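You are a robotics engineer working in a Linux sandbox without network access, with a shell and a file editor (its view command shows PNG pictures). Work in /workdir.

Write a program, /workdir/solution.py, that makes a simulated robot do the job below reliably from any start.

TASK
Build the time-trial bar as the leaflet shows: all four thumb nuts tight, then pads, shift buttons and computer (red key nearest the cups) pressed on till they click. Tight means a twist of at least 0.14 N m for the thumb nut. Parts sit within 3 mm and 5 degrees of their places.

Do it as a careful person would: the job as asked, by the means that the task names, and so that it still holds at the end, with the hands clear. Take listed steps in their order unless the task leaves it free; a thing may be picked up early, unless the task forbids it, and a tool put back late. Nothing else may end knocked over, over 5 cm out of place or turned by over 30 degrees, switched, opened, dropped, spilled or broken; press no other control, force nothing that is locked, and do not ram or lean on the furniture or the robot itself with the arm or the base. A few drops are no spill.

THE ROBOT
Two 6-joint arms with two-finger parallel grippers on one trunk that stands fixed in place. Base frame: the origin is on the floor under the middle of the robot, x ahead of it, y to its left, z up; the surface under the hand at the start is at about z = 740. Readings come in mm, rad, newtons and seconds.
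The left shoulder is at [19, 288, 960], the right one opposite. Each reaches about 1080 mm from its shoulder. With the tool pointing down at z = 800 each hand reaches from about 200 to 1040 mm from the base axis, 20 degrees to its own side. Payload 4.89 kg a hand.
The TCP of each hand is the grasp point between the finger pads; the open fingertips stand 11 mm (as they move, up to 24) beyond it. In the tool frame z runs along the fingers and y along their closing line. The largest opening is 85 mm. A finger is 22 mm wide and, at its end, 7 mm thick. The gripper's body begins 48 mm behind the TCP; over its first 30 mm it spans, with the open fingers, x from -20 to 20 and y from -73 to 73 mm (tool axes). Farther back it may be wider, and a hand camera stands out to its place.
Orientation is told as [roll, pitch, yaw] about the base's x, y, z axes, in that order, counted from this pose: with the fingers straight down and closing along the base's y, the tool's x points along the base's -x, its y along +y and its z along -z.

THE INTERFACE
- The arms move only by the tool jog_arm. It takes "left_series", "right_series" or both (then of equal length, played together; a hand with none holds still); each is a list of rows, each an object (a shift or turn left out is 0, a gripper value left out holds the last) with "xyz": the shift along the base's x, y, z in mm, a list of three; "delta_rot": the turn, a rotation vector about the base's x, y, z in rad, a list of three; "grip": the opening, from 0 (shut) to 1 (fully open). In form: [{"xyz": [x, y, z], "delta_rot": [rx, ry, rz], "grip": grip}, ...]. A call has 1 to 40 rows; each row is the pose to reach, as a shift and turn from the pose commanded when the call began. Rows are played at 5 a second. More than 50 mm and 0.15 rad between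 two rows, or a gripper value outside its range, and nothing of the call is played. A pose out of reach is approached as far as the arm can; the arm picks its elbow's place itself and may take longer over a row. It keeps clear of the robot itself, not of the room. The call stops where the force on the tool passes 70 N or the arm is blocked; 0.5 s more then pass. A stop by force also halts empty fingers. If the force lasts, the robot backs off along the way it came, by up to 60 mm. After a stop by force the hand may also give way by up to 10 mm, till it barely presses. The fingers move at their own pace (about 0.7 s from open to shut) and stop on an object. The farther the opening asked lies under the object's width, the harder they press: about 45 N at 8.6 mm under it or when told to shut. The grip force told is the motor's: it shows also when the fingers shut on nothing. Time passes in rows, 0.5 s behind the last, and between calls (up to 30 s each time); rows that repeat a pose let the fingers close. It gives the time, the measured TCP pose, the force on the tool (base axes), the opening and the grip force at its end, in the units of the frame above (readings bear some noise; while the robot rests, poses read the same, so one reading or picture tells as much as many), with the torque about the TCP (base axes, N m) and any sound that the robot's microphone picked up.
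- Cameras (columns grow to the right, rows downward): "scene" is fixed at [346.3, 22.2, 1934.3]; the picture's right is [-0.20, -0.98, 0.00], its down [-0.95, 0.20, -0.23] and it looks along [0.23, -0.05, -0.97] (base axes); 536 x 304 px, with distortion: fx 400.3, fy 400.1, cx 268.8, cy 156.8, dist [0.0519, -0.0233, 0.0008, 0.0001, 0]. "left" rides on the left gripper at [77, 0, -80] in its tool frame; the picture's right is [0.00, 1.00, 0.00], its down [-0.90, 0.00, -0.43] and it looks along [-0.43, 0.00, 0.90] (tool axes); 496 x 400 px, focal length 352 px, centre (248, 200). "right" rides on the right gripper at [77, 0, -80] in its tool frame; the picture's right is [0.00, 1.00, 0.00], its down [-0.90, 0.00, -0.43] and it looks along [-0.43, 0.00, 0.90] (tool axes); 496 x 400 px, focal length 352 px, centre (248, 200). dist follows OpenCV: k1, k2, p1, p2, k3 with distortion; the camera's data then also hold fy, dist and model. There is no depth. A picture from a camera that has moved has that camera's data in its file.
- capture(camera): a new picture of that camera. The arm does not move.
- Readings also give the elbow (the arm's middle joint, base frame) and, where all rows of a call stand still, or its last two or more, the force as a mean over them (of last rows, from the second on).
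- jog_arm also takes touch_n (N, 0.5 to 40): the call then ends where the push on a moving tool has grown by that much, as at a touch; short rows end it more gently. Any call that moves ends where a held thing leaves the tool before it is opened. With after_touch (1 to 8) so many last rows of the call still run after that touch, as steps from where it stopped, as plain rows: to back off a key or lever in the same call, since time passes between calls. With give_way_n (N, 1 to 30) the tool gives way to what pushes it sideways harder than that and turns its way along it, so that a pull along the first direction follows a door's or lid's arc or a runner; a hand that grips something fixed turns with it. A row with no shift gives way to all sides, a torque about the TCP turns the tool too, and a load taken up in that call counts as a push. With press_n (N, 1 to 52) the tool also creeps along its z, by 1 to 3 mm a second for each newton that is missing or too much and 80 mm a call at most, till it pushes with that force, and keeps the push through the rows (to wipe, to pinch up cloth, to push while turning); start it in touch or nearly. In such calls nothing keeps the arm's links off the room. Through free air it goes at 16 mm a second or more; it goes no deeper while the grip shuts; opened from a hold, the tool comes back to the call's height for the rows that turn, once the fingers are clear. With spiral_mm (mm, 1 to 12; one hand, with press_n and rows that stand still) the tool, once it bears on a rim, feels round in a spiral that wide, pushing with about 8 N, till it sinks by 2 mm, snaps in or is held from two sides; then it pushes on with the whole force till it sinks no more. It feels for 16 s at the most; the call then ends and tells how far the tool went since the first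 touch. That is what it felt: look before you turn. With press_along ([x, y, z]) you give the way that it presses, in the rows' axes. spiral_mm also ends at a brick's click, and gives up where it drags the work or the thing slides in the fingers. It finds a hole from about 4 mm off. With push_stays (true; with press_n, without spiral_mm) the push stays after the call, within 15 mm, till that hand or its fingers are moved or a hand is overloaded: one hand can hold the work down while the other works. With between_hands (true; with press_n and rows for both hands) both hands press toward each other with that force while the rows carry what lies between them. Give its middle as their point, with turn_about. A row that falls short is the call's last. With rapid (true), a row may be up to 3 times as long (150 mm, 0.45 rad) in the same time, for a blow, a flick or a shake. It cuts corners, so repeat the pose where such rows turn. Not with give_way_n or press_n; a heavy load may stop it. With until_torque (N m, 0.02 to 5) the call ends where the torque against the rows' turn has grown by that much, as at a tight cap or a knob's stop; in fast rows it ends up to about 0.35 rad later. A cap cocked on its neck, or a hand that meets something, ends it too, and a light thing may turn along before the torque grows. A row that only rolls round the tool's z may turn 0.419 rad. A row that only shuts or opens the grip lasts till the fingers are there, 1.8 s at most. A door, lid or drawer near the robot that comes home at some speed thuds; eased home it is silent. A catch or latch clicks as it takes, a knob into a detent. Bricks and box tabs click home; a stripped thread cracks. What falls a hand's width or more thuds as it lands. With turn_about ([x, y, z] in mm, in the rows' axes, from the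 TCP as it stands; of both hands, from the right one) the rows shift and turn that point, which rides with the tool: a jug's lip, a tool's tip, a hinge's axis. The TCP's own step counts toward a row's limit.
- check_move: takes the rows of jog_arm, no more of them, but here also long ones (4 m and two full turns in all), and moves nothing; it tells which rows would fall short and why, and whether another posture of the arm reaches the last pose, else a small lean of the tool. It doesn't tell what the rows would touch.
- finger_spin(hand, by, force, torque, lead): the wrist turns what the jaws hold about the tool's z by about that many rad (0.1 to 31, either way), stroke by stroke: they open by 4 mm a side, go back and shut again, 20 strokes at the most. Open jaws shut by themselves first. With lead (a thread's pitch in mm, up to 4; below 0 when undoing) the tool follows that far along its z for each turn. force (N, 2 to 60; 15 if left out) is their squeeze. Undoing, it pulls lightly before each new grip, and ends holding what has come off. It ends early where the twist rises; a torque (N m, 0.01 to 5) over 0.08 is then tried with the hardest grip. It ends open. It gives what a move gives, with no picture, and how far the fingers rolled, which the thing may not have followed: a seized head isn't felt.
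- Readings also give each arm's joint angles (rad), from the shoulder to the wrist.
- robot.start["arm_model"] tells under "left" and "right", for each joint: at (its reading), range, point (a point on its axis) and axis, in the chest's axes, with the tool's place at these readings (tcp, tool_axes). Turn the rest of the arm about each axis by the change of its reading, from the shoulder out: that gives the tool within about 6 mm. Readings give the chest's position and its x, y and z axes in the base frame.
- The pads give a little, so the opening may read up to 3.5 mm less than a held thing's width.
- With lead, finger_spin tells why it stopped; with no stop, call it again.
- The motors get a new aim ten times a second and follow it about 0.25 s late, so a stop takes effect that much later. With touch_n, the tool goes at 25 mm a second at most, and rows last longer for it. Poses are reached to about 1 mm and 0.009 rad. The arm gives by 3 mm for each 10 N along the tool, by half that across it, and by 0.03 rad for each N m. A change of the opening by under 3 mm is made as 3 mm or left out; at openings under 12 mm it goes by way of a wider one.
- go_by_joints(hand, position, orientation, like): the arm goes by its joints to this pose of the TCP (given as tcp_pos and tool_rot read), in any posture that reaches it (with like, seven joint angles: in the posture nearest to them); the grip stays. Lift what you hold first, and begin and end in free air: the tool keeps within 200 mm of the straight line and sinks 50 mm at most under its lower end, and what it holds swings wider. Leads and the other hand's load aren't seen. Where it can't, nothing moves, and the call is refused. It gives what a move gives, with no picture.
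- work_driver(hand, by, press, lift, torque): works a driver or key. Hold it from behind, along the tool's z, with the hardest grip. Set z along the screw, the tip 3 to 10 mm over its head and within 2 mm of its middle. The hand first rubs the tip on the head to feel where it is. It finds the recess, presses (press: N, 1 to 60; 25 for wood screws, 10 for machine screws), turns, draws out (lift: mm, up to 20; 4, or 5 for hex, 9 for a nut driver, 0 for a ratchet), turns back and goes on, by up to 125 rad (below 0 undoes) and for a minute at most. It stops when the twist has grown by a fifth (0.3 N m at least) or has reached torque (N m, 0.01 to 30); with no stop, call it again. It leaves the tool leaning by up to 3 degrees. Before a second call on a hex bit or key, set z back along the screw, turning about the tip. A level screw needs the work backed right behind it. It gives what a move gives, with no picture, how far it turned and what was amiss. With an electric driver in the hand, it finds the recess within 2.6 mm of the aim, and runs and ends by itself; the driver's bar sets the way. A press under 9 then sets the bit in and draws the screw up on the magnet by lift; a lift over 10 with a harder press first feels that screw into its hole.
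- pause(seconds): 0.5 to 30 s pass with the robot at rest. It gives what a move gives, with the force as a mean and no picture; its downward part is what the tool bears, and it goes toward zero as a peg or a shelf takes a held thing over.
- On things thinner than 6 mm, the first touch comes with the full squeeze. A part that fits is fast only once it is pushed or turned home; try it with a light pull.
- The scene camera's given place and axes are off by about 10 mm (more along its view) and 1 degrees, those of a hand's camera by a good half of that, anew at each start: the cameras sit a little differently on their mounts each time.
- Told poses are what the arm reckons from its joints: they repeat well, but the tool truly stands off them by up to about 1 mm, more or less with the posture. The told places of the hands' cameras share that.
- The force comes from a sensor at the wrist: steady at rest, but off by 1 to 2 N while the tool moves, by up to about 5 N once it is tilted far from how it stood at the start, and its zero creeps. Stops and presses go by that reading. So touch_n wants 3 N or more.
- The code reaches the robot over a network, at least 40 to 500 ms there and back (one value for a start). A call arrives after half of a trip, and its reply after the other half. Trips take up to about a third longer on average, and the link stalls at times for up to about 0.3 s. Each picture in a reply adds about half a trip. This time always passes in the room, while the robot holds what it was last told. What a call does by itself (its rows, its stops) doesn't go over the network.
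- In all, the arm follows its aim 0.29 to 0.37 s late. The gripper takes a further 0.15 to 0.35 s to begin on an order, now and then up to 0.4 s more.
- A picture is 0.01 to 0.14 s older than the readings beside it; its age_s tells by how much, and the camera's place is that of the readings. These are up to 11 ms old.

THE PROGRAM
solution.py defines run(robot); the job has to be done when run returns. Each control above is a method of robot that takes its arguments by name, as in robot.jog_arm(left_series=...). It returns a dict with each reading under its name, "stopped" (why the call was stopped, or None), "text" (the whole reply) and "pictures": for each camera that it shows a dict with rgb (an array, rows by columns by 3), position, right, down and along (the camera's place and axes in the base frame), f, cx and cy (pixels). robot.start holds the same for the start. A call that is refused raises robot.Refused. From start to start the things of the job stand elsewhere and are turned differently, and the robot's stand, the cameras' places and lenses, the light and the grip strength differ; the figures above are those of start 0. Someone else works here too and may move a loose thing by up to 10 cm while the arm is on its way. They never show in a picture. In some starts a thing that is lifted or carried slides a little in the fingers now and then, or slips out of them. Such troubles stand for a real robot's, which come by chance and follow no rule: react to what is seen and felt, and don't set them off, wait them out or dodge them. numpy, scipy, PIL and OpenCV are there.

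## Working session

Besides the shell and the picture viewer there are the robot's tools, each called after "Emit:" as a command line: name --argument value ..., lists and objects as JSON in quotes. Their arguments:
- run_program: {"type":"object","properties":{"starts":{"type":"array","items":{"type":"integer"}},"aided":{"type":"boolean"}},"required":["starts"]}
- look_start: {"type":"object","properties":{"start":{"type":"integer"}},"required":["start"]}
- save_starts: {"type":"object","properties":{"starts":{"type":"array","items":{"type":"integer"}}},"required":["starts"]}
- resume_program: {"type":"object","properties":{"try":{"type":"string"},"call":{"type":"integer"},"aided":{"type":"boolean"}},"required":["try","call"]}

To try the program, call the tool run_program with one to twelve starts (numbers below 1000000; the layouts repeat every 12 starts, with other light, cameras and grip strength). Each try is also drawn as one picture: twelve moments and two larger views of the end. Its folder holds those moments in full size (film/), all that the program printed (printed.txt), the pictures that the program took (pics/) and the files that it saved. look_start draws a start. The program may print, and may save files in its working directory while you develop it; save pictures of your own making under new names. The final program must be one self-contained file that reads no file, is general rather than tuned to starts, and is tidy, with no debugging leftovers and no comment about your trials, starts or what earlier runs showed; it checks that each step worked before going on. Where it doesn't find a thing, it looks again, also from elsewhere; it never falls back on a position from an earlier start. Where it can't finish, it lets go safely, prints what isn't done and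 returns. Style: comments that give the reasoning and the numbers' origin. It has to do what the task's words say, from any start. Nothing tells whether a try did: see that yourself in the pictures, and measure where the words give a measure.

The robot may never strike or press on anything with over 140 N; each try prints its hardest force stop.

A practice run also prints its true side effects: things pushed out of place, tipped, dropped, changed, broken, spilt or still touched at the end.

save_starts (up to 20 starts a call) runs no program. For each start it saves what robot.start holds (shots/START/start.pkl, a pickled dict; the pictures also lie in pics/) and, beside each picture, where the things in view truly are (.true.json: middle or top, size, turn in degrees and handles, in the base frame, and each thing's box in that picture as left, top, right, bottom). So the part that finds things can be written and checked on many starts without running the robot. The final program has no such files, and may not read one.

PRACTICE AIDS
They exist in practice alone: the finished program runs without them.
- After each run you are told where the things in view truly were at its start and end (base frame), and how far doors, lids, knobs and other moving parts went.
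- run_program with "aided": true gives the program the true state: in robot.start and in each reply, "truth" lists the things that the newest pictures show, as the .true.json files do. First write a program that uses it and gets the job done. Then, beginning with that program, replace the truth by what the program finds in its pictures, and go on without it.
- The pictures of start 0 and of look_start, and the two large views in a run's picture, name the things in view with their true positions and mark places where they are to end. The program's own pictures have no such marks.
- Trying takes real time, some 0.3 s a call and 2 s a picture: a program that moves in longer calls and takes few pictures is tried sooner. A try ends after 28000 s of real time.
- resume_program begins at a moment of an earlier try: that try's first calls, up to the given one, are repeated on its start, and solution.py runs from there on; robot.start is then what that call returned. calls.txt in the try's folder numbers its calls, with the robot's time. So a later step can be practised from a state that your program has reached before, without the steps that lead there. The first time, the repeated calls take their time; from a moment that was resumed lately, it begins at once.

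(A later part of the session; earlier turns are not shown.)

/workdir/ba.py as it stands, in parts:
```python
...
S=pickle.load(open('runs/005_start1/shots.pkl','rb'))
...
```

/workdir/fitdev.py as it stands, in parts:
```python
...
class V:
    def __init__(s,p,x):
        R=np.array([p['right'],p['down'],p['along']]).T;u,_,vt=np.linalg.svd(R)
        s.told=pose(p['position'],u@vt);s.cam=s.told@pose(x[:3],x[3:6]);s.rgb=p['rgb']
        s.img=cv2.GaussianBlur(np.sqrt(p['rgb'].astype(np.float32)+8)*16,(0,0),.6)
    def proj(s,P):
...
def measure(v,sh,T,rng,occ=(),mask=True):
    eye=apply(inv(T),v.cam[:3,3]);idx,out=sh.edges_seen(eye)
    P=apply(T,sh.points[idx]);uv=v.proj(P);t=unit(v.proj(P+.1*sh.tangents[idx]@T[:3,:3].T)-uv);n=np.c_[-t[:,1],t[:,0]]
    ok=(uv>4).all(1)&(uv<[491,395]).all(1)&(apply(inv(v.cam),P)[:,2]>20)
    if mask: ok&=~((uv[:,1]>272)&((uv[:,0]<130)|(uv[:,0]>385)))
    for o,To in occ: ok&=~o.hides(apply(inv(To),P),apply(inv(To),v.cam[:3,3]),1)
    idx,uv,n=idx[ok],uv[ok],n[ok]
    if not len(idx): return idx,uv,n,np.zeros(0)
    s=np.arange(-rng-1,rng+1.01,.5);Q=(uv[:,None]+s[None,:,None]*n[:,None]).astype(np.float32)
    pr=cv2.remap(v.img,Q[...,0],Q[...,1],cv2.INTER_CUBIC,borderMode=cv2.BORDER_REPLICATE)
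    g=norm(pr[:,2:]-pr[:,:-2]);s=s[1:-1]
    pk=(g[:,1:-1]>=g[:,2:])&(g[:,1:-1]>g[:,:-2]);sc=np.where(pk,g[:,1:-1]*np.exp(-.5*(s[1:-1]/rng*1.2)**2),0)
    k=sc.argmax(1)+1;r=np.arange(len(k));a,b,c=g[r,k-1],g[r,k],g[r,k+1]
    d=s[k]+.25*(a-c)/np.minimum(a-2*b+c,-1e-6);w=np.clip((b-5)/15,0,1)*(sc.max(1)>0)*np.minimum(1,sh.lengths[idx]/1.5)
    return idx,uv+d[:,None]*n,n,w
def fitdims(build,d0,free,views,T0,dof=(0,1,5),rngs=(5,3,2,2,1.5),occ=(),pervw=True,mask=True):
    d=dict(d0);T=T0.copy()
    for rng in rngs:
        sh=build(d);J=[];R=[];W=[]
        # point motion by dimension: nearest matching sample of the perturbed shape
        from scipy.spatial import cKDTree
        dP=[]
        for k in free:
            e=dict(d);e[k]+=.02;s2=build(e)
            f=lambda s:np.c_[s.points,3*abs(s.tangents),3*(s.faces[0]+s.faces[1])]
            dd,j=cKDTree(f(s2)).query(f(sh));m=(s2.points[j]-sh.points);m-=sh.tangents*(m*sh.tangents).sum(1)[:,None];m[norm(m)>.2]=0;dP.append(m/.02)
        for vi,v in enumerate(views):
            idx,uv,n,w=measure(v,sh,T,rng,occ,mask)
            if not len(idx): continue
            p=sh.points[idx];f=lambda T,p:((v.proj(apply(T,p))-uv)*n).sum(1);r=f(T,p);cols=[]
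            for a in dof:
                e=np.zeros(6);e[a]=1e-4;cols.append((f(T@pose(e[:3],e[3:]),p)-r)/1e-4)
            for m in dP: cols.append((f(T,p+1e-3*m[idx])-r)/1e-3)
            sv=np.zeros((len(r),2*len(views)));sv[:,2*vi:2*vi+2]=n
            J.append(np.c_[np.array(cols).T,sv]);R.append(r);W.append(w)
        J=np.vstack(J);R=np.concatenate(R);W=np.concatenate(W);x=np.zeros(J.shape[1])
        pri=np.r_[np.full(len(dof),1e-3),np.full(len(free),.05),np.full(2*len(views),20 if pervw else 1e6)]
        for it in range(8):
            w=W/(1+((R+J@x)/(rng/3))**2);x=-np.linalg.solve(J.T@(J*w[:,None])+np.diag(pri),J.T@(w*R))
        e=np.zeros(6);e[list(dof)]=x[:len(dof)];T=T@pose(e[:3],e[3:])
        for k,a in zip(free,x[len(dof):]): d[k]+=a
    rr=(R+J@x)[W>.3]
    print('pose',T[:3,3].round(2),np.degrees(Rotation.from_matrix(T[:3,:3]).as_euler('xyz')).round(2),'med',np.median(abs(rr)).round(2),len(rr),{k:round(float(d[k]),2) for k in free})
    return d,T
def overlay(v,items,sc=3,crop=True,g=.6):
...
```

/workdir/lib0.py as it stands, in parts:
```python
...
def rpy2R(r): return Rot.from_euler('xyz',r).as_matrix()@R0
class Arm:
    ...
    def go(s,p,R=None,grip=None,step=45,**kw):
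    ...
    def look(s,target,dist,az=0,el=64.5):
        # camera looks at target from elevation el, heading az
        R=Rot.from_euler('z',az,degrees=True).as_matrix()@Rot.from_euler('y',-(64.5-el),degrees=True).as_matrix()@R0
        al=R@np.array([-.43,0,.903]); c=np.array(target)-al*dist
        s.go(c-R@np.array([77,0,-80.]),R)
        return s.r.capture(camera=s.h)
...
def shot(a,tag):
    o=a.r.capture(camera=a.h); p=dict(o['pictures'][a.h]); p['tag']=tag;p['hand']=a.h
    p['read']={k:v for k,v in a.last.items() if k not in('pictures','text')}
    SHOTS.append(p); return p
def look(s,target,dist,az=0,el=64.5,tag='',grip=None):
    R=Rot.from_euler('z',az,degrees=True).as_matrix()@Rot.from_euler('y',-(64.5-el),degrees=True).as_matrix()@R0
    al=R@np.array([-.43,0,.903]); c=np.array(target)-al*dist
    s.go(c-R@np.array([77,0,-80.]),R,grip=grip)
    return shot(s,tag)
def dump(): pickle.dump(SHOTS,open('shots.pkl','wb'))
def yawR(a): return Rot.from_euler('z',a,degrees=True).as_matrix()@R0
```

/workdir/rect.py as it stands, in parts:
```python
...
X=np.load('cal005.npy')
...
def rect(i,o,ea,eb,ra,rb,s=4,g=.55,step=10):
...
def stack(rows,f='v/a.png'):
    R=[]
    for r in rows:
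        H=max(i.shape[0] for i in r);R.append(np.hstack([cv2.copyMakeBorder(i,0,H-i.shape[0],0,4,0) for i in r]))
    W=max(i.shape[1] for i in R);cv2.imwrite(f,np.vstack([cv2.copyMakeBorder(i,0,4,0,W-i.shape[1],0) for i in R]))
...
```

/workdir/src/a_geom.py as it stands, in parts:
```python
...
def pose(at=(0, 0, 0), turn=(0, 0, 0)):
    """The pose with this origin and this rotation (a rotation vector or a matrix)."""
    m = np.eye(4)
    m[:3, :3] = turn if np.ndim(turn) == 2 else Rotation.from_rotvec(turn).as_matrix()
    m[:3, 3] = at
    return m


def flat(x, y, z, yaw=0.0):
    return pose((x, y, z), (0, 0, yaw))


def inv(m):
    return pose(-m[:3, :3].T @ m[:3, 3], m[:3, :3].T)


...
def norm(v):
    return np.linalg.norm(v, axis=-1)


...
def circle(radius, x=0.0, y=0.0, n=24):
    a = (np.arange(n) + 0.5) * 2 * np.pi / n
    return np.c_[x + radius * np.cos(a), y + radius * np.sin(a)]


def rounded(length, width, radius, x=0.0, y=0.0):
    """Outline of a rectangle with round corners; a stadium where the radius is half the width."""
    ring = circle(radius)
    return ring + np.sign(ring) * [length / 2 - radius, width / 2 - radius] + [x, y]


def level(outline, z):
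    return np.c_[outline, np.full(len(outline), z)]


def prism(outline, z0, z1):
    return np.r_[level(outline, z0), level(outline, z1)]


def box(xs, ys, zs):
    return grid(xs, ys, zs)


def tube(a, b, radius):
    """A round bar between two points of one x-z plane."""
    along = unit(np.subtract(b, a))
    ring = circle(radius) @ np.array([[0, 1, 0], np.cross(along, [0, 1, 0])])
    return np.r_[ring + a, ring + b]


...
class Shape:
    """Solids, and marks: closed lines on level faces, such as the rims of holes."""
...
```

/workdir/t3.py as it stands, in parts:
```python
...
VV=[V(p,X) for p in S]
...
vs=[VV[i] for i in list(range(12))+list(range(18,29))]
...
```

```bash
cd /workdir; cat > t5.py <<'EOF'
from rect import *
from lib0 import rpy2R
ex,ey,ez=np.eye(3)
A=[];b=[]
for p in S[:12]:
    d=p['read'];R=rpy2R(d['right_tool_rot']);A.append(np.c_[R[:2,:2],np.eye(2)]);b.append((p['position']-d['right_tcp_pos']-R[:,2]*-80.3)[:2])
print(np.linalg.lstsq(np.vstack(A),np.concatenate(b),rcond=None)[0])
def fr(a): a=np.radians(a);return np.array([np.cos(a),np.sin(a),0]),np.array([-np.sin(a),np.cos(a),0])
e1,e2=fr(-3);c1,c2=fr(30);k1,k2=fr(162+90);p1,p2=fr(-33)
stack([[rect(35,[545,-273,740],e1,ez,(-135,135),(-10,100),4),rect(38,[545,-273,740],e1,ez,(-20,135),(-10,100),4)],
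[rect(34,[545,-273,756],e1,e2,(-135,135),(-25,25),4),rect(37,[545,-273,828],e1,e2,(90,135),(-25,25),5),rect(42,[454,-206,740],fr(-30)[0],ez,(-20,20),(-5,32),7)],
[rect(32,np.array([668,-387,740])-45*c1,-c2,ez,(-50,50),(-5,30),7),rect(31,[668,-387,743],-c2,c1,(-55,55),(-55,55),4),rect(44,[858,-362,758],k1,k2,(-40,40),(-35,35),5)],
[rect(39,[388,-80,761],p1,p2,(-55,55),(-35,35),5),rect(40,np.array([388,-80,740])-27*p2,p1,ez,(-55,55),(-5,35),6),rect(43,[567,-95,740],fr(-30)[0],ez,(-20,20),(-5,22),7)]])
EOF
python3 t5.py
```

```text
[ 7.68877769e+01  3.49451946e-02  7.78667971e-01 -2.43721046e-01]
```

View /workdir/v/a.png

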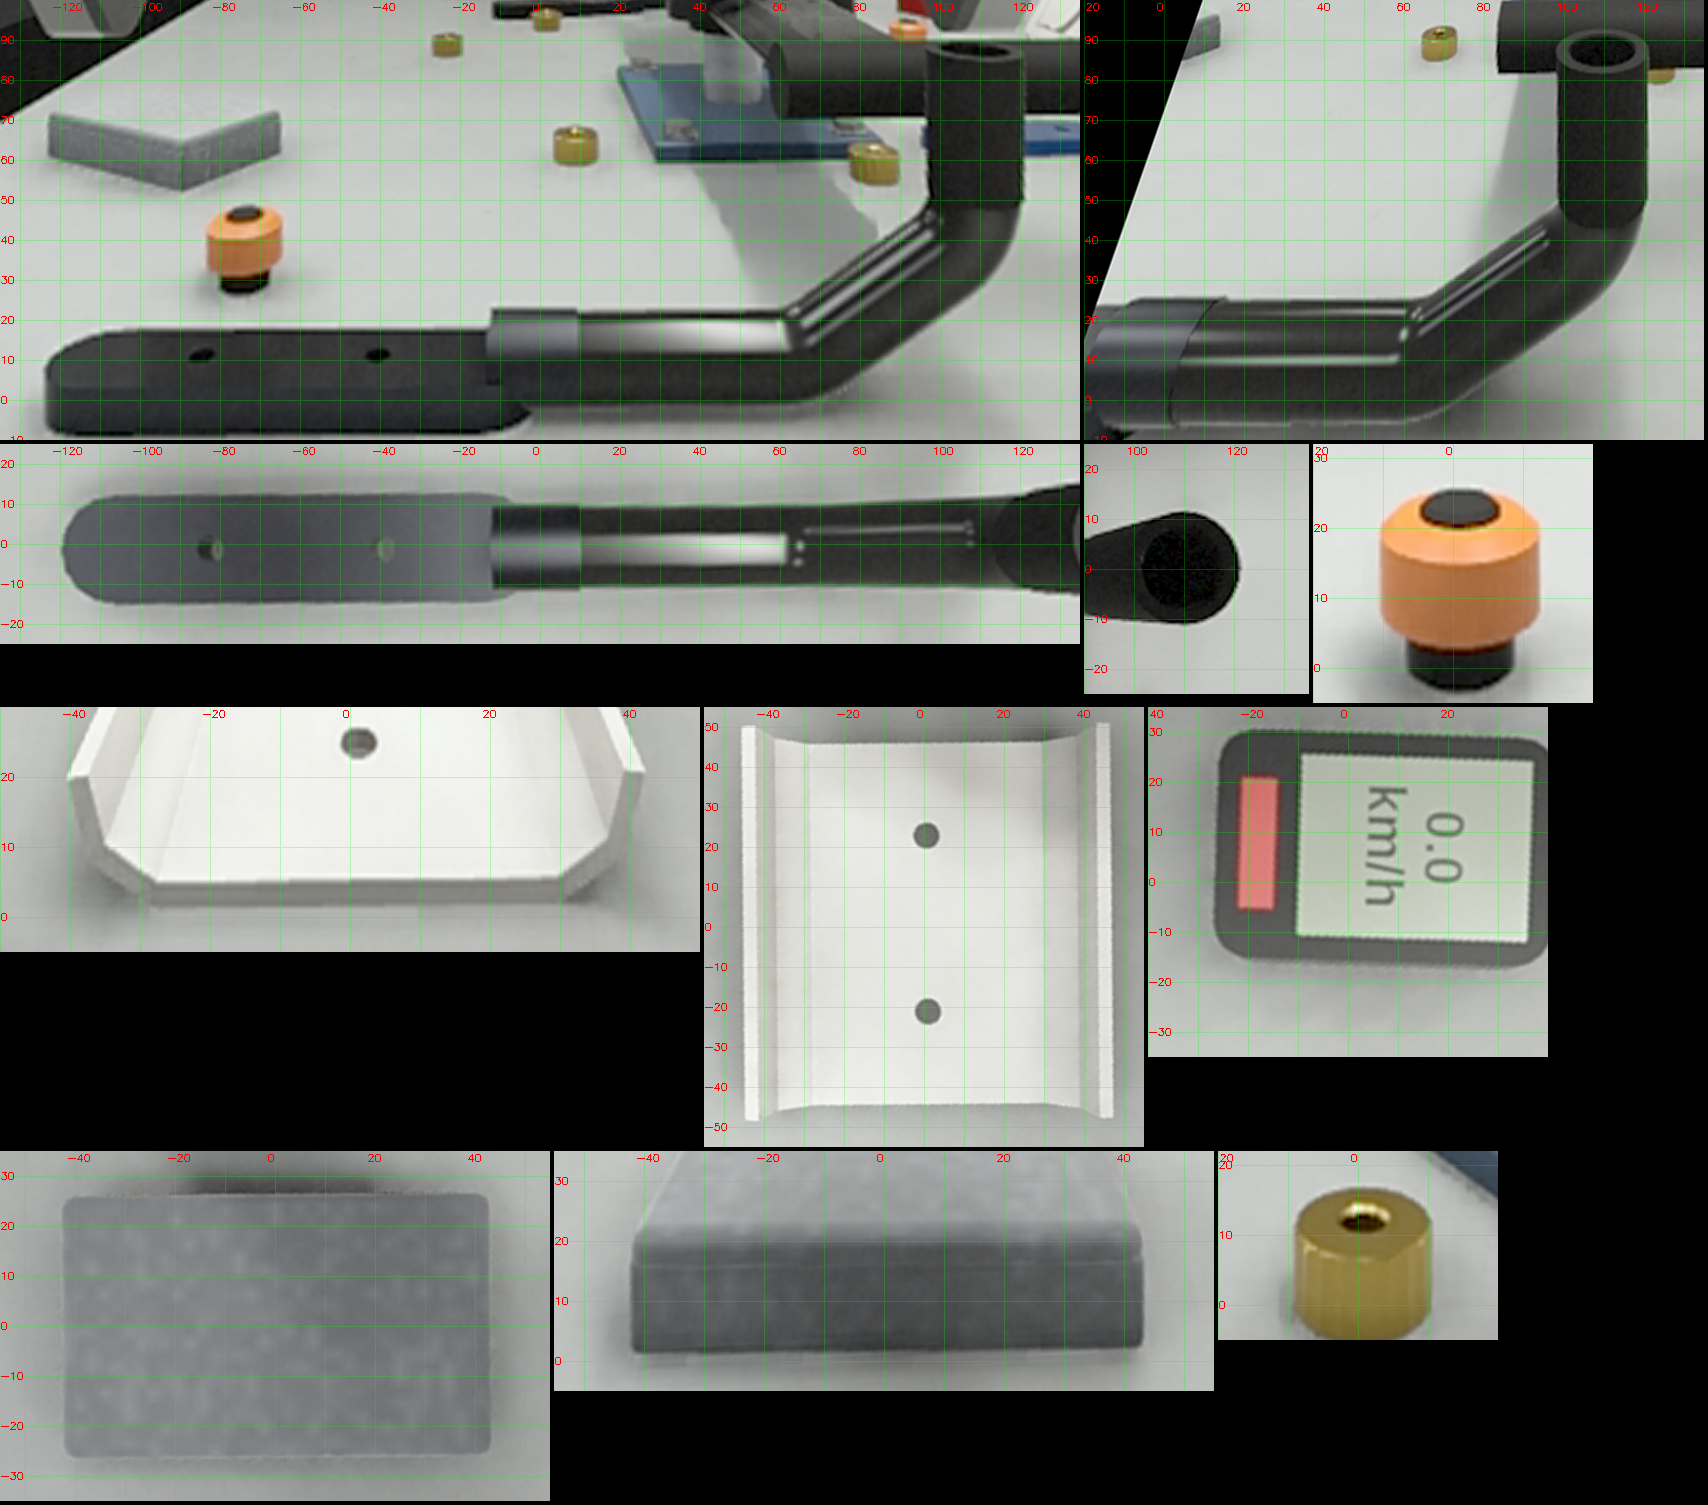

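```bash
cd /workdir; python3 - <<'EOF'
s=open('fitdev.py').read()
s=s.replace("s.img=cv2.GaussianBlur(np.sqrt(p['rgb'].astype(np.float32)+8)*16,(0,0),.6)","s.img=cv2.GaussianBlur((p['rgb'].astype(np.float32)/255)**2.2,(0,0),.6)")
s=s.replace("g=norm(pr[:,2:]-pr[:,:-2]);s=s[1:-1]","g=norm(pr[:,2:]-pr[:,:-2]);s=s[1:-1];gs=g*116/(np.maximum(pr[:,1:-1].mean(2),0)+.003)**.55")
s=s.replace("sc=np.where(pk,g[:,1:-1]*","sc=np.where(pk,gs[:,1:-1]*").replace("w=np.clip((b-5)/15,0,1)","w=np.clip((gs[r,k]-5)/15,0,1)")
s=s.replace("occ=(),pervw=True,mask=True):","occ=(),pervw=True,mask=True,mount=None):")
s=s.replace("            sv=np.zeros((len(r),2*len(views)))","""            if mount is not None:
                c0=v.cam
                for a in range(6):
                    e=np.zeros(6);e[a]=1e-4;v.cam=c0@pose(e[:3],e[3:]);cols.append((f(T,p)-r)/1e-4)
                v.cam=c0
            sv=np.zeros((len(r),2*len(views)))""")
s=s.replace("np.full(len(free),.05),","np.full(len(free),.05),np.zeros(0 if mount is None else 6),").replace("20 if pervw else 1e6","(20 if mount is None else 300) if pervw else 1e6")
s=s.replace("    rr=(R+J@x)","""        if mount is not None:
            e=x[len(dof)+len(free):][:6]
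            for v in mount: v.cam=v.cam@pose(e[:3],e[3:])
    rr=(R+J@x)""")
open('fitdev.py','w').write(s)
EOF
cat > t6.py <<'EOF'
exec(open('t3.py').read().split("d,T=fitdims")[0])
d.update({'px': 49.57, 'py': 69.38, 'pz': 10, 'post': 14, 'cz': 42, 'cr': 20, 'cz2': 74, 'hy': 186, 'b0': -27, 'b1': 24.3, 'bz': 66, 'bx': 13.5, 'bh': 9.5, 'pl': 84, 'pw': 28, 'sy': 55, 'p0': 60, 'p1': 80, 'h0': -30, 'h1': 105, 'h2': 135, 'hz': 66, 'hz2': 80, 'hr': 12, 'sr': 3, 'sx': 22, 'sz': 144, 'wr': 9, 'wx': 38, 'wy': 58})
d,T=fitdims(stand,d,[k for k in d if k not in('sy','sx','wx','wy','pz')],vs,flat(651.35,-35.4,740,.002),dof=(0,1,2,5),rngs=(2,2,1.5,1.5),mount=VV)
M=inv(VV[0].told)@VV[0].cam;X=np.r_[M[:3,3],Rotation.from_matrix(M[:3,:3]).as_rotvec()];print(X);np.save('cal005b.npy',X)
EOF
python3 t6.py
cat > t7.py <<'EOF'
from fitdev import *
S=pickle.load(open('runs/005_start1/shots.pkl','rb'));X=np.load('cal005b.npy');VV=[V(p,X) for p in S]
rad=np.radians
def holes(d,z,ys=(0,)): return [level(circle(d['hole'],x,y,16),z) for x in(-22,22) for y in ys]
def riser(d): return Shape([prism(rounded(d['l'],d['w'],d['w']/2-.001),0,d['h'])],holes(d,d['h']))
def bridge(d): return Shape([prism(rounded(84,28,13.999,0,y),0,d['h']) for y in(-55,55)]+[box((-d['c'],d['c']),(-55,55),(0,d['h'])),box((0,d['x']),(-d['s'],d['s']),(0,d['h'])),prism(circle(d['r'],d['x']),0,d['h2']),prism(circle(d['r2'],d['x']),d['h2'],d['h3'])],holes(d,d['h'],(-55,55)))
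def ext(d): return Shape([prism(rounded(d['x1']-d['x0'],28,13.999,(d['x1']+d['x0'])/2),0,d['h']),tube((d['t0'],0,d['tz']),(d['t1'],0,d['tz']),d['r']),tube((d['t1'],0,d['tz']),(d['t2'],0,d['tz2']),d['r']),prism(circle(d['r2'],d['t3']),d['z3'],d['z4'])],holes(d,d['h'])+[level(circle(d['r3'],d['t3']),d['z4'])])
def cup(d):
    f=lambda pts:np.array([(x,y,z) for x in(-d['l'],d['l']) for y,z in pts])
    s=[f([(k*d['o0'],0) for k in(-1,1)]+[(k*d['i0'],d['t']) for k in(-1,1)])]
    for k in(-1,1):
        s.append(f([(k*d['o0'],0),(k*d['i0'],d['t']),(k*d['o1'],d['oz1']),(k*d['i1'],d['iz1'])]))
        s.append(f([(k*d['o2'],d['oz2']),(k*d['i2'],d['iz2']),(k*d['o1'],d['oz1']),(k*d['i1'],d['iz1'])]))
    return Shape(s,holes(d,d['t']))
def pad(d): return Shape([prism(rounded(d['l'],d['w'],2.5),0,d['h'])])
def nut(d): return Shape([prism(circle(d['r']),0,d['h'])],[level(circle(d['hole'],n=16),d['h'])])
def but(d): return Shape([prism(circle(d['r0']),0,d['z0']),np.r_[prism(circle(d['r1']),d['z0'],d['z1']),level(circle(d['r2']),d['z2'])],prism(circle(d['r3']),d['z2'],d['z3'])])
def comp(d): return Shape([prism(rounded(d['l'],d['w'],d['r']),0,d['h'])],[level(np.array([(d[a+'0'],-d[a+'w']),(d[a+'1'],-d[a+'w']),(d[a+'1'],d[a+'w']),(d[a+'0'],d[a+'w'])]),d['h']+.3) for a in 'sk'])
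J=[(riser,dict(l=84,w=28,h=20,hole=3.2),(29,30,35,36,34),flat(512,-399,740,rad(90)),(0,1,2,5)),
(bridge,dict(h=8,c=13,x=93,s=12,r=15,h2=9,r2=11,h3=12,hole=3.2),(0,1,2,3,4,5,6,8,9,10,24,26,25),flat(765,-35,740,0),(0,1,2,5)),
(ext,dict(x0=-62,x1=62,h=12,t0=48,tz=11.5,t1=128,r=10.5,t2=168,tz2=40,t3=170.5,r2=11.5,z3=45,z4=88,r3=8,hole=3.2),(34,35,36,37,38,41,42,28,27,23),flat(484,-270.5,740,rad(-3)),(0,1,5)),
(cup,dict(l=45,o0=30,i0=29,t=3,o1=38.5,oz1=6.3,i1=36,iz1=8,o2=41.7,oz2=18,i2=39,iz2=18.6,hole=3.2),(31,32,33,30,34,37,28,35),flat(668,-387,740,rad(30)),(0,1,5)),
(pad,dict(l=86,w=54,h=21),(39,40,42,35),flat(388,-80,740,rad(-33)),(0,1,5)),
(nut,dict(r=10,h=12,hole=3),(43,18,19,24,25,22,26),flat(567,-95,740,0),(0,1)),
(but,dict(r0=7.7,z0=8,r1=11.5,z1=20,r2=9,z2=22.5,r3=5.7,z3=24),(41,42,34,35,36),flat(454,-206,740,0),(0,1)),
(comp,dict(l=66,w=46,r=7,h=18,s0=-18,s1=28,sw=18,k0=-29,k1=-22,kw=13),(44,45,32,30,1,37),flat(857,-362,740,rad(-108)),(0,1,5))]
ims=[]
for f,d,ix,T,dof in J:
    print(f.__name__,end=' ');vs=[VV[i] for i in ix]
    _,T=fitdims(f,d,[],vs,T,dof,rngs=(10,6));d,T=fitdims(f,d,list(d),vs,T,dof,rngs=(4,3,2,2,1.5))
    ims.append([overlay(v,[(f(d),T)],2) for v in vs[:2]])
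stack([ims[0]+ims[1]+ims[5],ims[2]+ims[6],ims[3]+ims[4],ims[7]])
EOF
python3 t7.py
```

```text
pose [651.16 -35.54 739.79] [ 0.    0.   -0.08] med 0.28 17324 {'px': 49.69, 'py': 69.62, 'post': 14.29, 'cz': 42.89, 'cr': 20.07, 'cz2': 74.58, 'hy': 186.08, 'b0': -26.86, 'b1': 24.35, 'bz': 66.27, 'bx': 13.51, 'bh': 9.46, 'pl': 83.64, 'pw': 27.47, 'p0': 60.65, 'p1': 79.84, 'h0': -30.05, 'h1': 105.27, 'h2': 134.89, 'hz': 66.24, 'hz2': 80.28, 'hr': 11.89, 'sr': 2.92, 'sz': 144.18, 'wr': 9.06}
[-1.87892214e+00 -1.06681498e+00  8.82711169e+00 -1.94182179e-03
 -6.18838497e-03  8.37337760e-03]
riser pose [ 512.86 -399.45  740.46] [ 0.    0.   90.44] med 0.25 567 {}
pose [ 512.94 -399.45  740.33] [ 0.    0.   90.41] med 0.16 549 {'l': 83.85, 'w': 28.31, 'h': 20.1, 'hole': 3.34}
bridge pose [766.61 -35.71 739.89] [ 0.    0.   -0.09] med 0.39 5440 {}
pose [766.24 -35.68 740.29] [ 0.    0.   -0.05] med 0.18 5270 {'h': 7.87, 'c': 12.59, 'x': 92.2, 's': 11.77, 'r': 16.05, 'h2': 7.0, 'r2': 13.01, 'h3': 11.69, 'hole': 3.27}
ext pose [ 484.19 -270.28  740.  ] [ 0.    0.   -2.81] med 0.37 1653 {}
pose [ 482.69 -270.23  740.  ] [ 0.    0.   -2.81] med 0.2 1558 {'x0': -59.82, 'x1': 62.0, 'h': 12.17, 't0': 50.07, 'tz': 11.51, 't1': 127.96, 'r': 10.66, 't2': 167.69, 'tz2': 39.19, 't3': 172.05, 'r2': 11.59, 'z3': 47.15, 'z4': 88.15, 'r3': 8.7, 'hole': 3.39}
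cup pose [ 669.51 -387.25  740.  ] [ 0.    0.   30.32] med 0.57 1995 {}
pose [ 669.33 -387.27  740.  ] [ 0.    0.   30.34] med 0.13 2047 {'l': 45.03, 'o0': 28.05, 'i0': 28.94, 't': 4.28, 'o1': 34.45, 'oz1': 2.86, 'i1': 36.39, 'iz1': 9.67, 'o2': 42.05, 'oz2': 19.36, 'i2': 38.91, 'iz2': 19.84, 'hole': 3.38}
pad pose [388.83 -79.64 740.  ] [  0.     0.   -32.59] med 0.58 482 {}
pose [388.6  -79.94 740.  ] [  0.     0.   -32.65] med 0.36 446 {'l': 86.22, 'w': 52.75, 'h': 20.03}
nut pose [567.99 -95.32 740.  ] [0. 0. 0.] med 0.6 391 {}
pose [568.09 -95.23 740.  ] [0. 0. 0.] med 0.18 390 {'r': 9.67, 'h': 12.15, 'hole': 3.74}
but pose [ 455.35 -206.4   740.  ] [0. 0. 0.] med 0.71 441 {}
pose [ 455.37 -206.39  740.  ] [0. 0. 0.] med 0.18 404 {'r0': 7.47, 'z0': 8.92, 'r1': 11.68, 'z1': 19.93, 'r2': 9.69, 'z2': 21.98, 'r3': 6.09, 'z3': 22.18}
comp pose [ 861.56 -364.96  740.  ] [   0.      0.   -108.13] med 1.39 944 {}
pose [ 862.32 -366.07  740.  ] [   0.     0.  -109.2] med 0.37 595 {'l': 59.4, 'w': 40.84, 'r': -2.23, 'h': 18.09, 's0': -17.24, 's1': 26.44, 'sw': 16.29, 'k0': -29.07, 'k1': -23.93, 'kw': 8.96}
```

View /workdir/v/a.png

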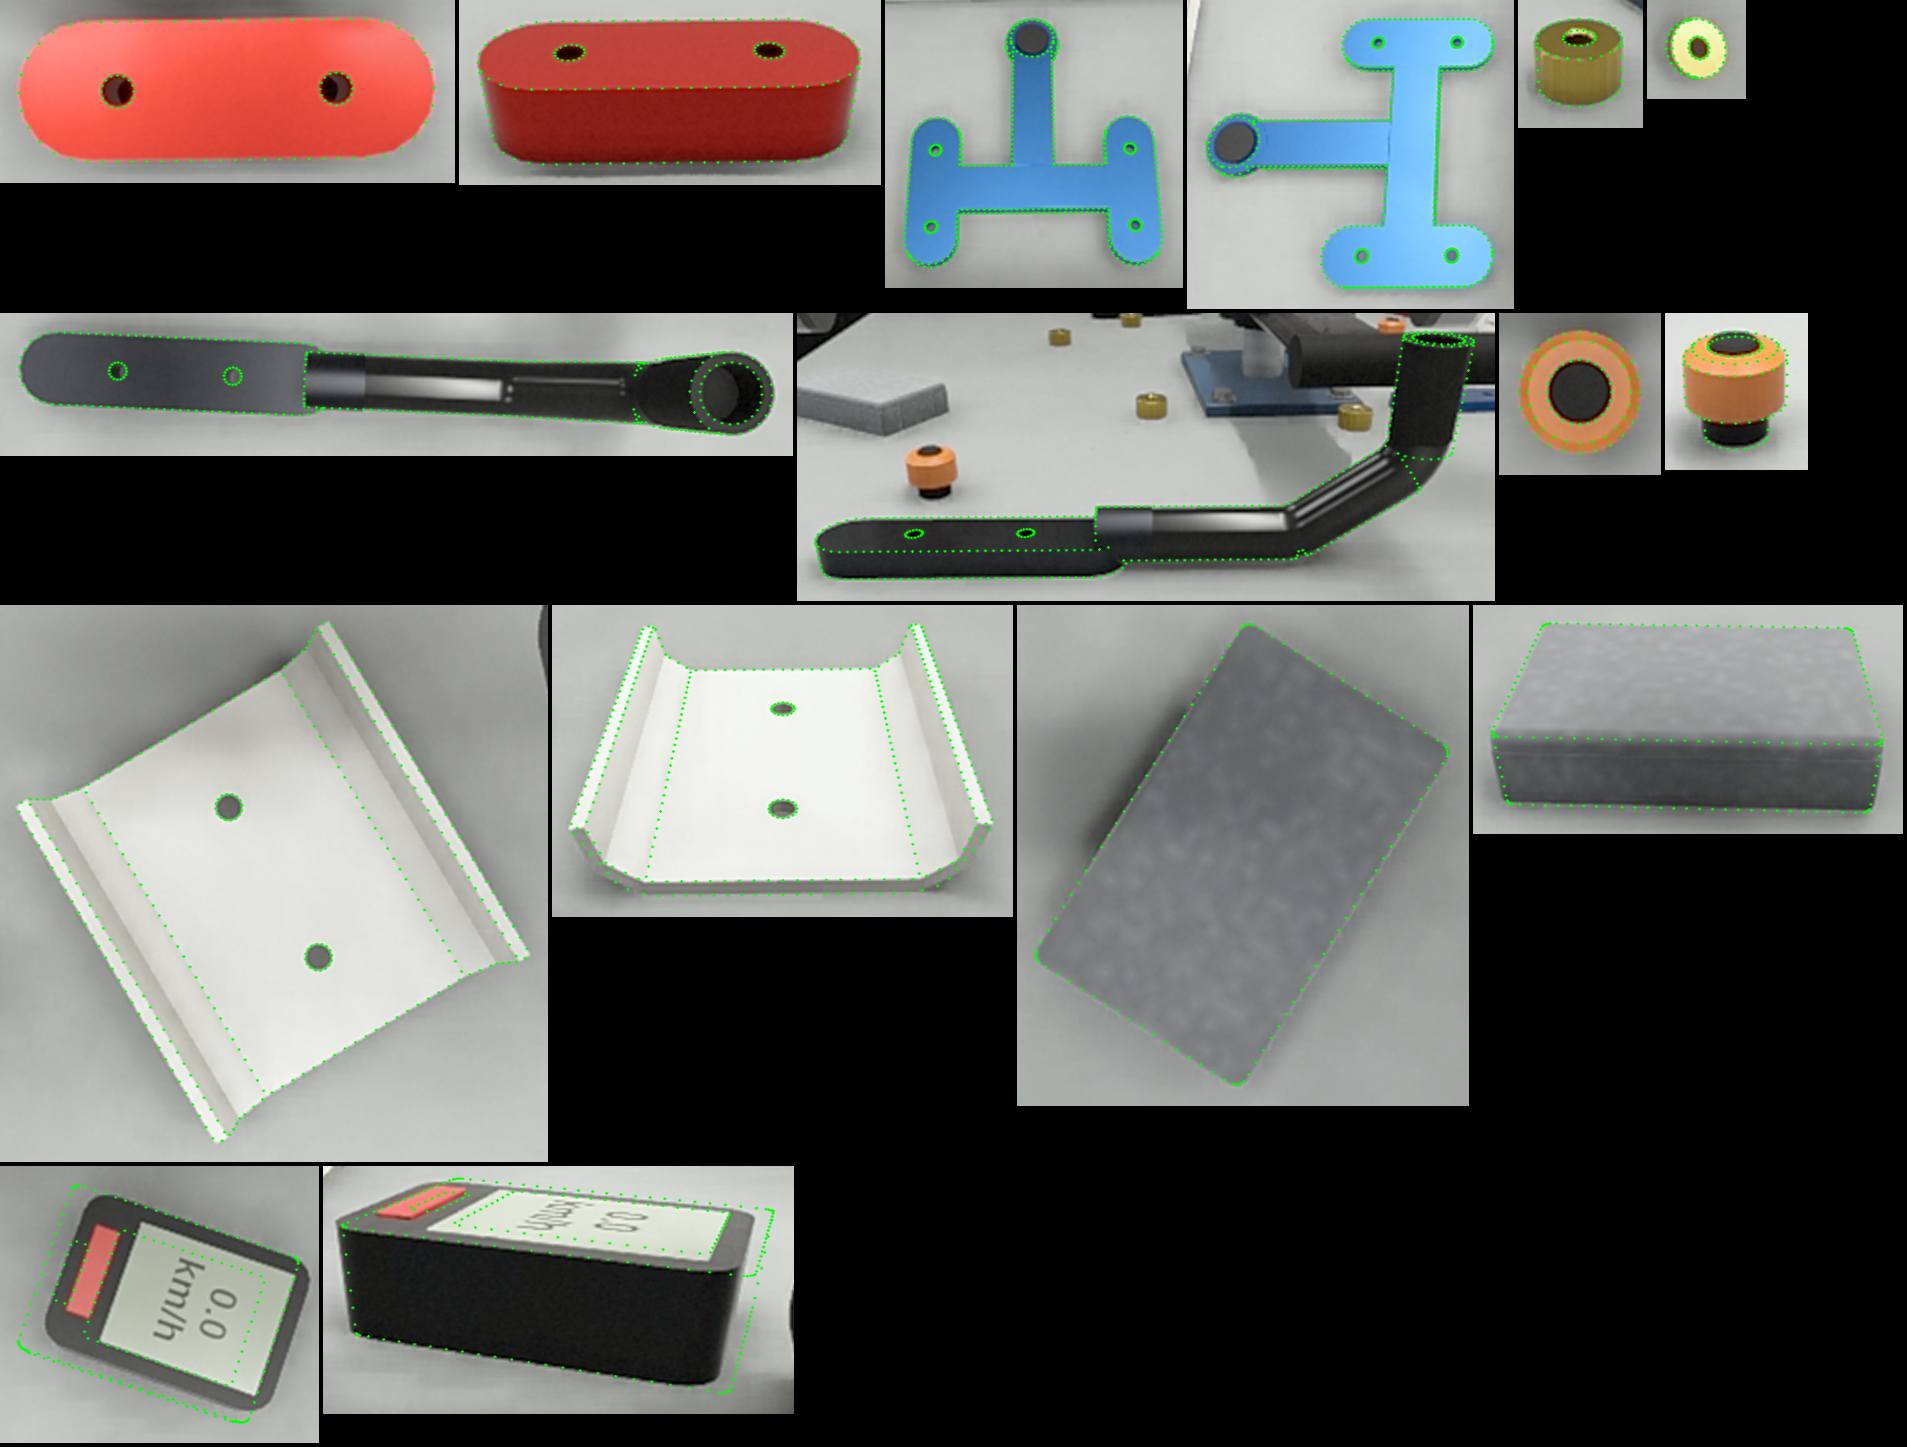

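```bash
cd /workdir; cat > solution.py <<'EOF'
import sys; sys.path.insert(0,'/workdir')
from lib0 import *
def run(robot):
    t=time.time()
    L=Arm(robot,'left'); R=Arm(robot,'right')
    L.go([520,200,1000])
    R.go([520,-250,1100],yawR(90))
    look(R,[520,200,1060],400,90,10,'g')
    print(R.last['text'])
    def sh(tag):
        R.last=L.last; shot(R,tag)
    sh('side')
    L.go(L.p,yawR(90)); sh('front')
    for g in (.65,.33,0):
        L.go(L.p,grip=g);L.go(L.p,grip=g); sh('front')
    L.go(L.p,yawR(-90),grip=1) if 0 else None
    L.go(L.p,yawR(0)); sh('side0')
    look(R,[520,200,1120],520,90,10,'far')
    print('real',time.time()-t)
    for d in (.1,.1,.2,.2,.5,-.1,-.1,-.2,-.5,-.2):
        o=robot.jog_arm(left_series=[dict(xyz=[d,d,d],delta_rot=[0,0,d*.004])]); c=robot.capture(camera='left')['pictures']['left']
        print(d,o['time'],o['left_tcp_pos'],o['left_tool_rot'],c['position'],c['right'])
    o=robot.jog_arm(left_series=[dict(xyz=[45*k,0,0]) for k in (1,2,3)]); print(o['left_tcp_pos'],robot.capture(camera='left')['pictures']['left']['position'])
    o=robot.pause(seconds=.5); print(o['left_tcp_pos'],robot.capture(camera='left')['pictures']['left']['position'])
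    print(robot.check_move(left_series=[dict(xyz=[300,0,0]),dict(xyz=[500,0,0])]))
    print('real',time.time()-t)
    dump()
EOF
```

```text
(no output)
```

Emit:
run_program --starts '[1]'

```text
start 1: the program ran to its end; ended at 42 s after 45 calls; force stops 0; side effects: none; picture: runs/006_start1/film.png
truly, at the start (base frame, mm): tall red riser middle [868.0, 203.0, 750.0], turned 23.0 degrees; tall red riser middle [512.0, -399.0, 750.0], turned 0.0 degrees; short silver riser middle [640.0, 410.0, 745.0], turned 17.0 degrees; short silver riser middle [846.0, -598.0, 745.0], turned 1.0 degrees; blue bridge middle [798.0, -35.0, 746.0], turned -90.0 degrees; bar extension middle [649.0, 245.0, 782.0], turned -79.0 degrees; bar extension middle [545.0, -273.0, 782.0], turned -93.0 degrees; white arm cup middle [528.0, 375.0, 750.0], turned 33.0 degrees; white arm cup middle [668.0, -387.0, 750.0], turned 120.0 degrees; thumb nut middle [501.0, 106.0, 746.0], turned 19.0 degrees; grey arm pad middle [810.0, 372.0, 750.0], turned -89.0 degrees; orange shift button middle [788.0, 80.0, 752.0], turned 34.0 degrees; thumb nut middle [568.0, 178.0, 746.0], turned -154.0 degrees; thumb nut middle [567.0, -95.0, 746.0], turned 108.0 degrees; grey arm pad middle [388.0, -80.0, 750.0], turned -123.0 degrees; orange shift button middle [454.0, -206.0, 752.0], turned -155.0 degrees
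truly, at the end (base frame, mm): tall red riser middle [868.0, 203.0, 750.0], turned 23.0 degrees; tall red riser middle [512.0, -399.0, 750.0], turned 0.0 degrees; short silver riser middle [640.0, 410.0, 745.0], turned 17.0 degrees; short silver riser middle [846.0, -598.0, 745.0], turned 1.0 degrees; blue bridge middle [798.0, -35.0, 746.0], turned -90.0 degrees; bar extension middle [649.0, 245.0, 782.0], turned -79.0 degrees; bar extension middle [545.0, -273.0, 782.0], turned -93.0 degrees; white arm cup middle [528.0, 375.0, 750.0], turned 33.0 degrees; thumb nut middle [501.0, 106.0, 746.0], turned 19.0 degrees; grey arm pad middle [810.0, 372.0, 750.0], turned -89.0 degrees; orange shift button middle [788.0, 80.0, 752.0], turned 34.0 degrees; thumb nut middle [568.0, 178.0, 746.0], turned -154.0 degrees; thumb nut middle [567.0, -95.0, 746.0], turned 108.0 degrees; grey arm pad middle [388.0, -80.0, 750.0], turned -123.0 degrees; orange shift button middle [454.0, -206.0, 752.0], turned -155.0 degrees; bike computer middle [861.0, -371.0, 749.0], turned 160.0 degrees
time: 8.2
left_tcp_pos: [519.7, 200.8, 999.9]
left_tool_rot: [-0.002, 0.0, -0.002]
left_force: [0.2, -0.3, 0.2]
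left_mean force: [0.26, -0.16, 0.19]
left_ft_torque: [0.05, 0.01, 0.02]
left_finger_gap: 85.3
left_grip_force: 0.1
left_joint angles: [0.178, 0.061, 0.0, 1.881, 1.943, 1.569, 0.176]
left_elbow: [84.0, 409.0, 1384.0]
right_tcp_pos: [520.5, -83.7, 1146.4]
right_tool_rot: [-0.003, -0.949, 1.576]
right_force: [1.4, -0.6, 0.2]
right_mean force: [0.99, 0.12, 0.85]
right_ft_torque: [-0.01, 0.16, 0.11]
right_finger_gap: 85.3
right_grip_force: 0.0
right_joint angles: [0.012, -0.04, 0.0, 1.866, 1.838, 0.621, -1.557]
right_elbow: [43.1, -412.9, 1384.9]
right joints allow a turn about the tool's z of: [4.538, -1.396]
chest position: [0.1, 0.0, 959.9]
chest axes: [[1.0, 0.0, 0.0], [0.0, 1.0, 0.0], [0.0, 0.0, 1.0]]
real 19.712371587753296
0.1 29.2 [519.5, 200.1, 999.8] [-0.002, 0.0, 0.0] [ 442.9  198.7 1080.2] [-6.0e-04  1.0e+00 -1.4e-03]
0.1 30.4 [519.5, 200.1, 999.8] [-0.002, 0.0, 0.0] [ 442.9  198.7 1080.2] [-6.0e-04  1.0e+00 -1.4e-03]
0.2 31.5 [519.5, 200.1, 999.8] [-0.002, 0.0, 0.0] [ 442.9  198.7 1080.2] [-6.0e-04  1.0e+00 -1.4e-03]
0.2 32.6 [520.6, 201.0, 1000.7] [-0.002, 0.0, 0.0] [ 443.8  199.5 1081. ] [-7.0e-04  1.0e+00 -1.4e-03]
0.5 33.7 [520.5, 201.0, 1000.6] [-0.002, 0.0, 0.0] [ 443.8  199.5 1081. ] [-7.0e-04  1.0e+00 -1.4e-03]
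-0.1 34.8 [520.5, 201.0, 1000.7] [-0.002, 0.0, 0.0] [ 443.8  199.5 1081. ] [-7.0e-04  1.0e+00 -1.4e-03]
-0.1 36.0 [520.5, 201.0, 1000.7] [-0.002, 0.0, 0.0] [ 443.8  199.5 1081. ] [-7.0e-04  1.0e+00 -1.4e-03]
-0.2 37.1 [520.5, 201.0, 1000.7] [-0.002, 0.0, 0.0] [ 443.8  199.5 1081. ] [-7.0e-04  1.0e+00 -1.4e-03]
-0.5 38.2 [520.5, 201.0, 1000.7] [-0.002, 0.0, 0.0] [ 443.8  199.5 1081. ] [-7.0e-04  1.0e+00 -1.4e-03]
-0.2 39.3 [519.7, 200.2, 999.8] [0.0, 0.0, 0.0] [ 443.   198.8 1080.2] [-7.e-04  1.e+00 -1.e-03]
[655.0, 200.1, 1000.0] [ 578.3  198.7 1080. ]
[654.8, 200.2, 999.8] [ 577.8  199.  1080.2]
{'stopped': None, 'text': 'left hand would fall short: row 1, 2 (row 1: joint 3 at its end (1 is at the shoulder); short by 45.0 mm and 0.0 rad; no clear posture reaches the last pose from here)', 'left hand would fall short': 'row 1, 2 (row 1: joint 3 at its end (1 is at the shoulder); short by 45.0 mm and 0.0 rad; no clear posture reaches the last pose from here)', 'pictures': {}}
real 34.32026743888855
```

```bash
cd /workdir; cat > t8.py <<'EOF'
import rect as RR
from rect import *
from lib0 import rpy2R
RR.S[:]=pickle.load(open('runs/006_start1/shots.pkl','rb'))
ex,ey,ez=np.eye(3)
o=np.array([519.7,200.3,1000])
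stack([[rect(1,o,ex,ez,(-130,70),(-35,230),2.6,.45),rect(2,o,ex,ez,(-85,85),(-35,160),3.5,.45),rect(3,o,ex,ez,(-85,85),(-35,160),3.5,.45)],[rect(7,o,ex,ez,(-220,130),(-35,330),1.9,.45,20),rect(4,o,ex,ez,(-85,85),(-35,160),3.5,.45),rect(5,o,ex,ez,(-85,85),(-35,160),3.5,.45)]])
EOF
python3 t8.py
```

```text
(no output)
```

View /workdir/v/a.png

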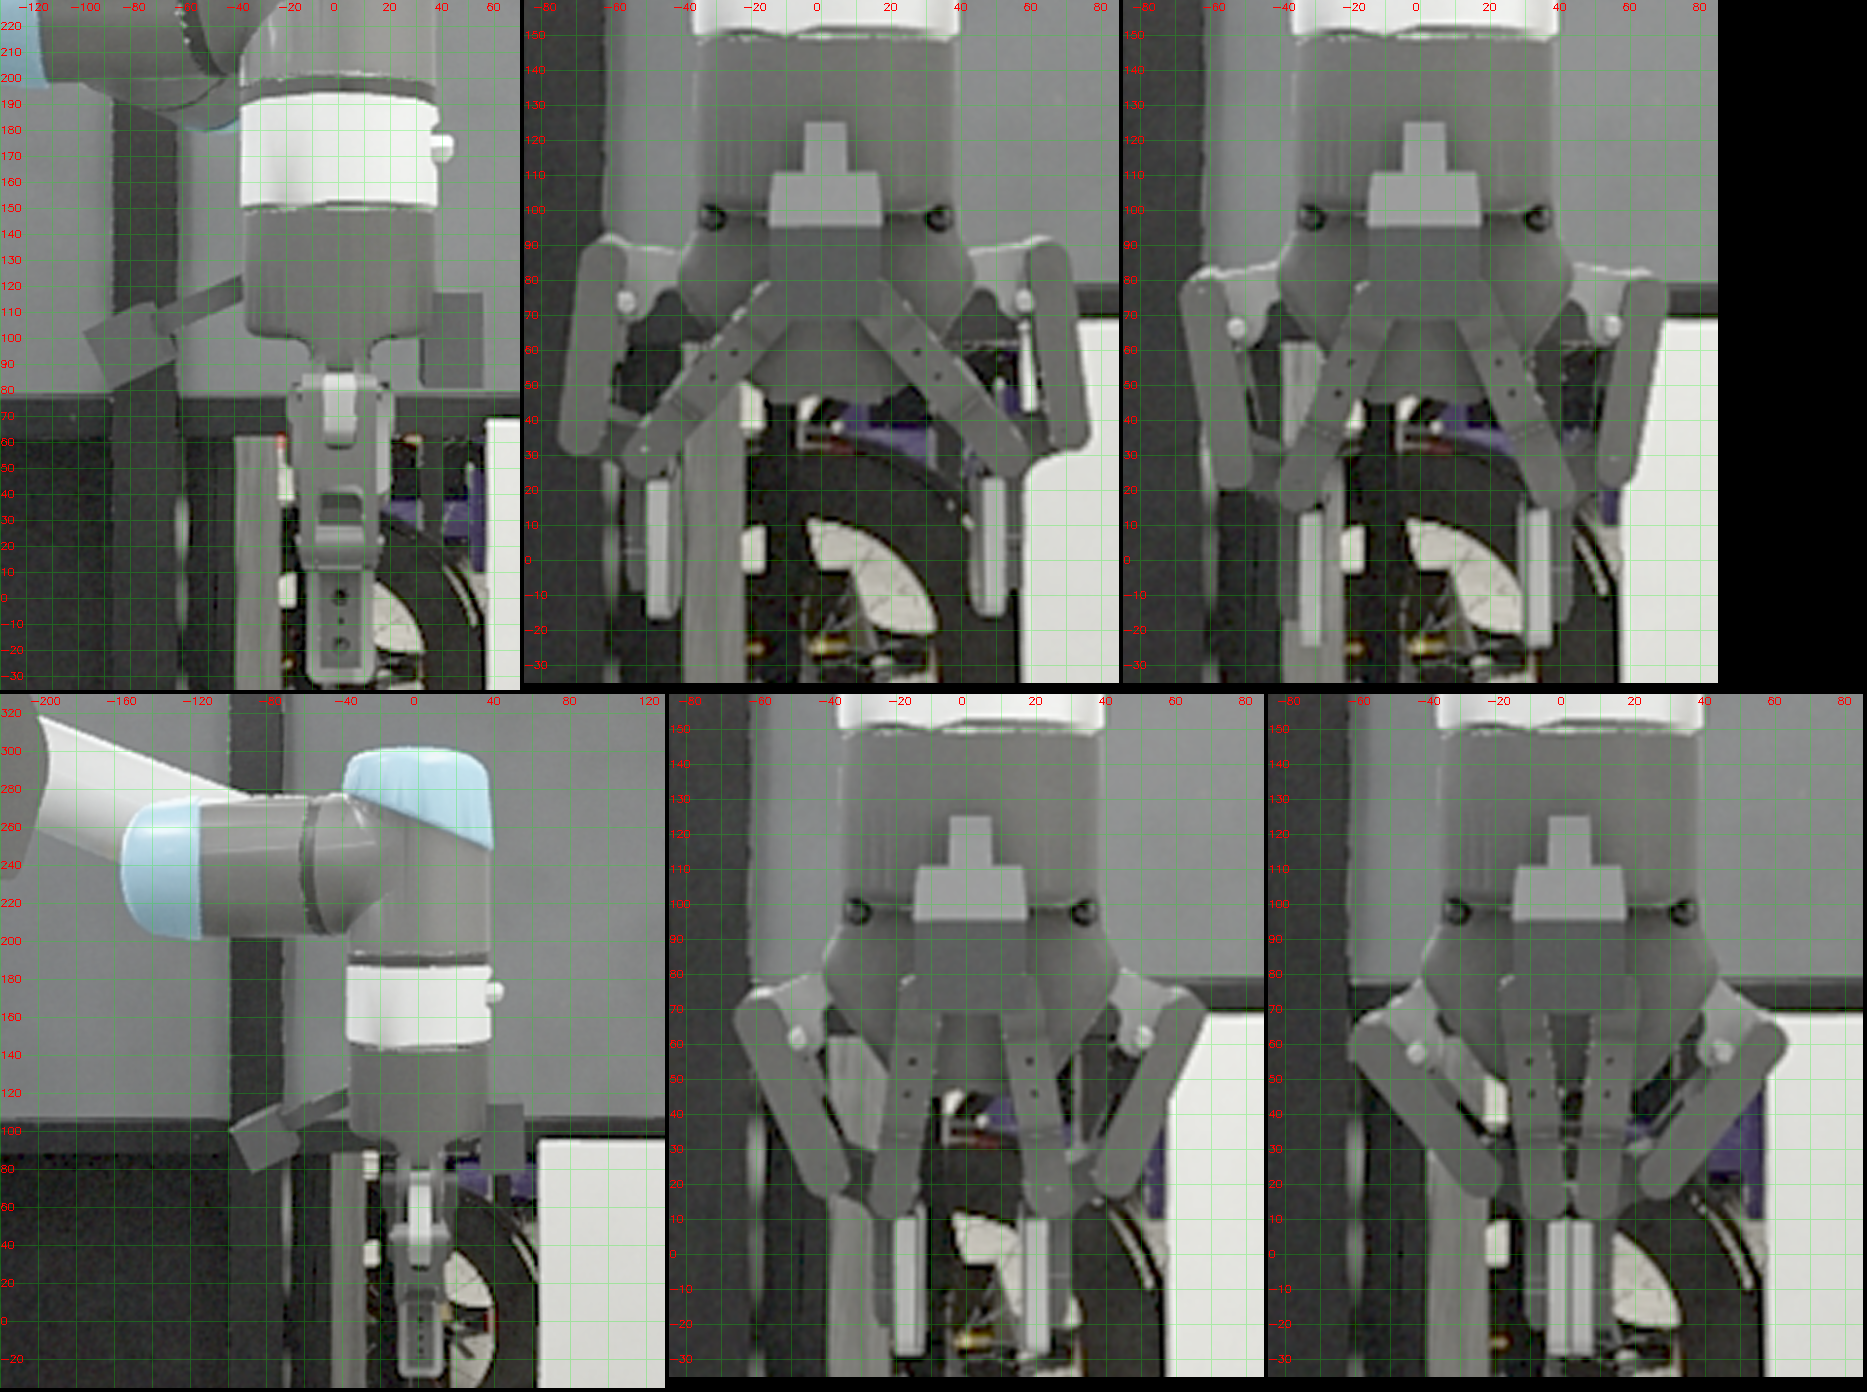

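```bash
cd /workdir; cat > t9.py <<'EOF'
exec(open('t7.py').read().split("J=[(")[0])
d=dict(l=66,w=46,r=7,h=18,s0=-17,s1=29,sw=18,k0=-29,k1=-21.5,kw=13)
vs=[VV[i] for i in (45,)]
_,T=fitdims(comp,d,[],[VV[44]],flat(861,-368,740,rad(-109)),(0,1,5),rngs=(10,6,3))
d,T=fitdims(comp,d,[k for k in d if k!='h'],[VV[44]],T,(0,1,5),rngs=(3,2,2))
ims=[overlay(VV[44],[(comp(d),T)],4)]
d=dict(h=8,c=12.6,x=92,s=11.8,r=16,h2=8,r2=11,h3=12,hole=3.3)
import rect as RR
ex,ey,ez=np.eye(3);RR.X[:]=X
stack([ims+[RR.rect(24,[766.2,-35.7,752],ex,ey,(65,120),(-25,25),8),RR.rect(23,[766.2,-35.7,740],ex,ez,(65,120),(-10,25),8),RR.rect(18,[766.2,-35.7,752],ex,ey,(65,120),(-25,25),8)]])
EOF
python3 t9.py
```

```text
pose [ 862.46 -371.28  740.  ] [   0.      0.   -109.97] med 0.34 186 {}
pose [ 862.51 -371.35  740.  ] [   0.      0.   -109.97] med 0.09 186 {'l': 68.26, 'w': 46.31, 'r': 7.68, 's0': -17.03, 's1': 29.03, 'sw': 18.02, 'k0': -28.88, 'k1': -22.2, 'kw': 12.88}
```

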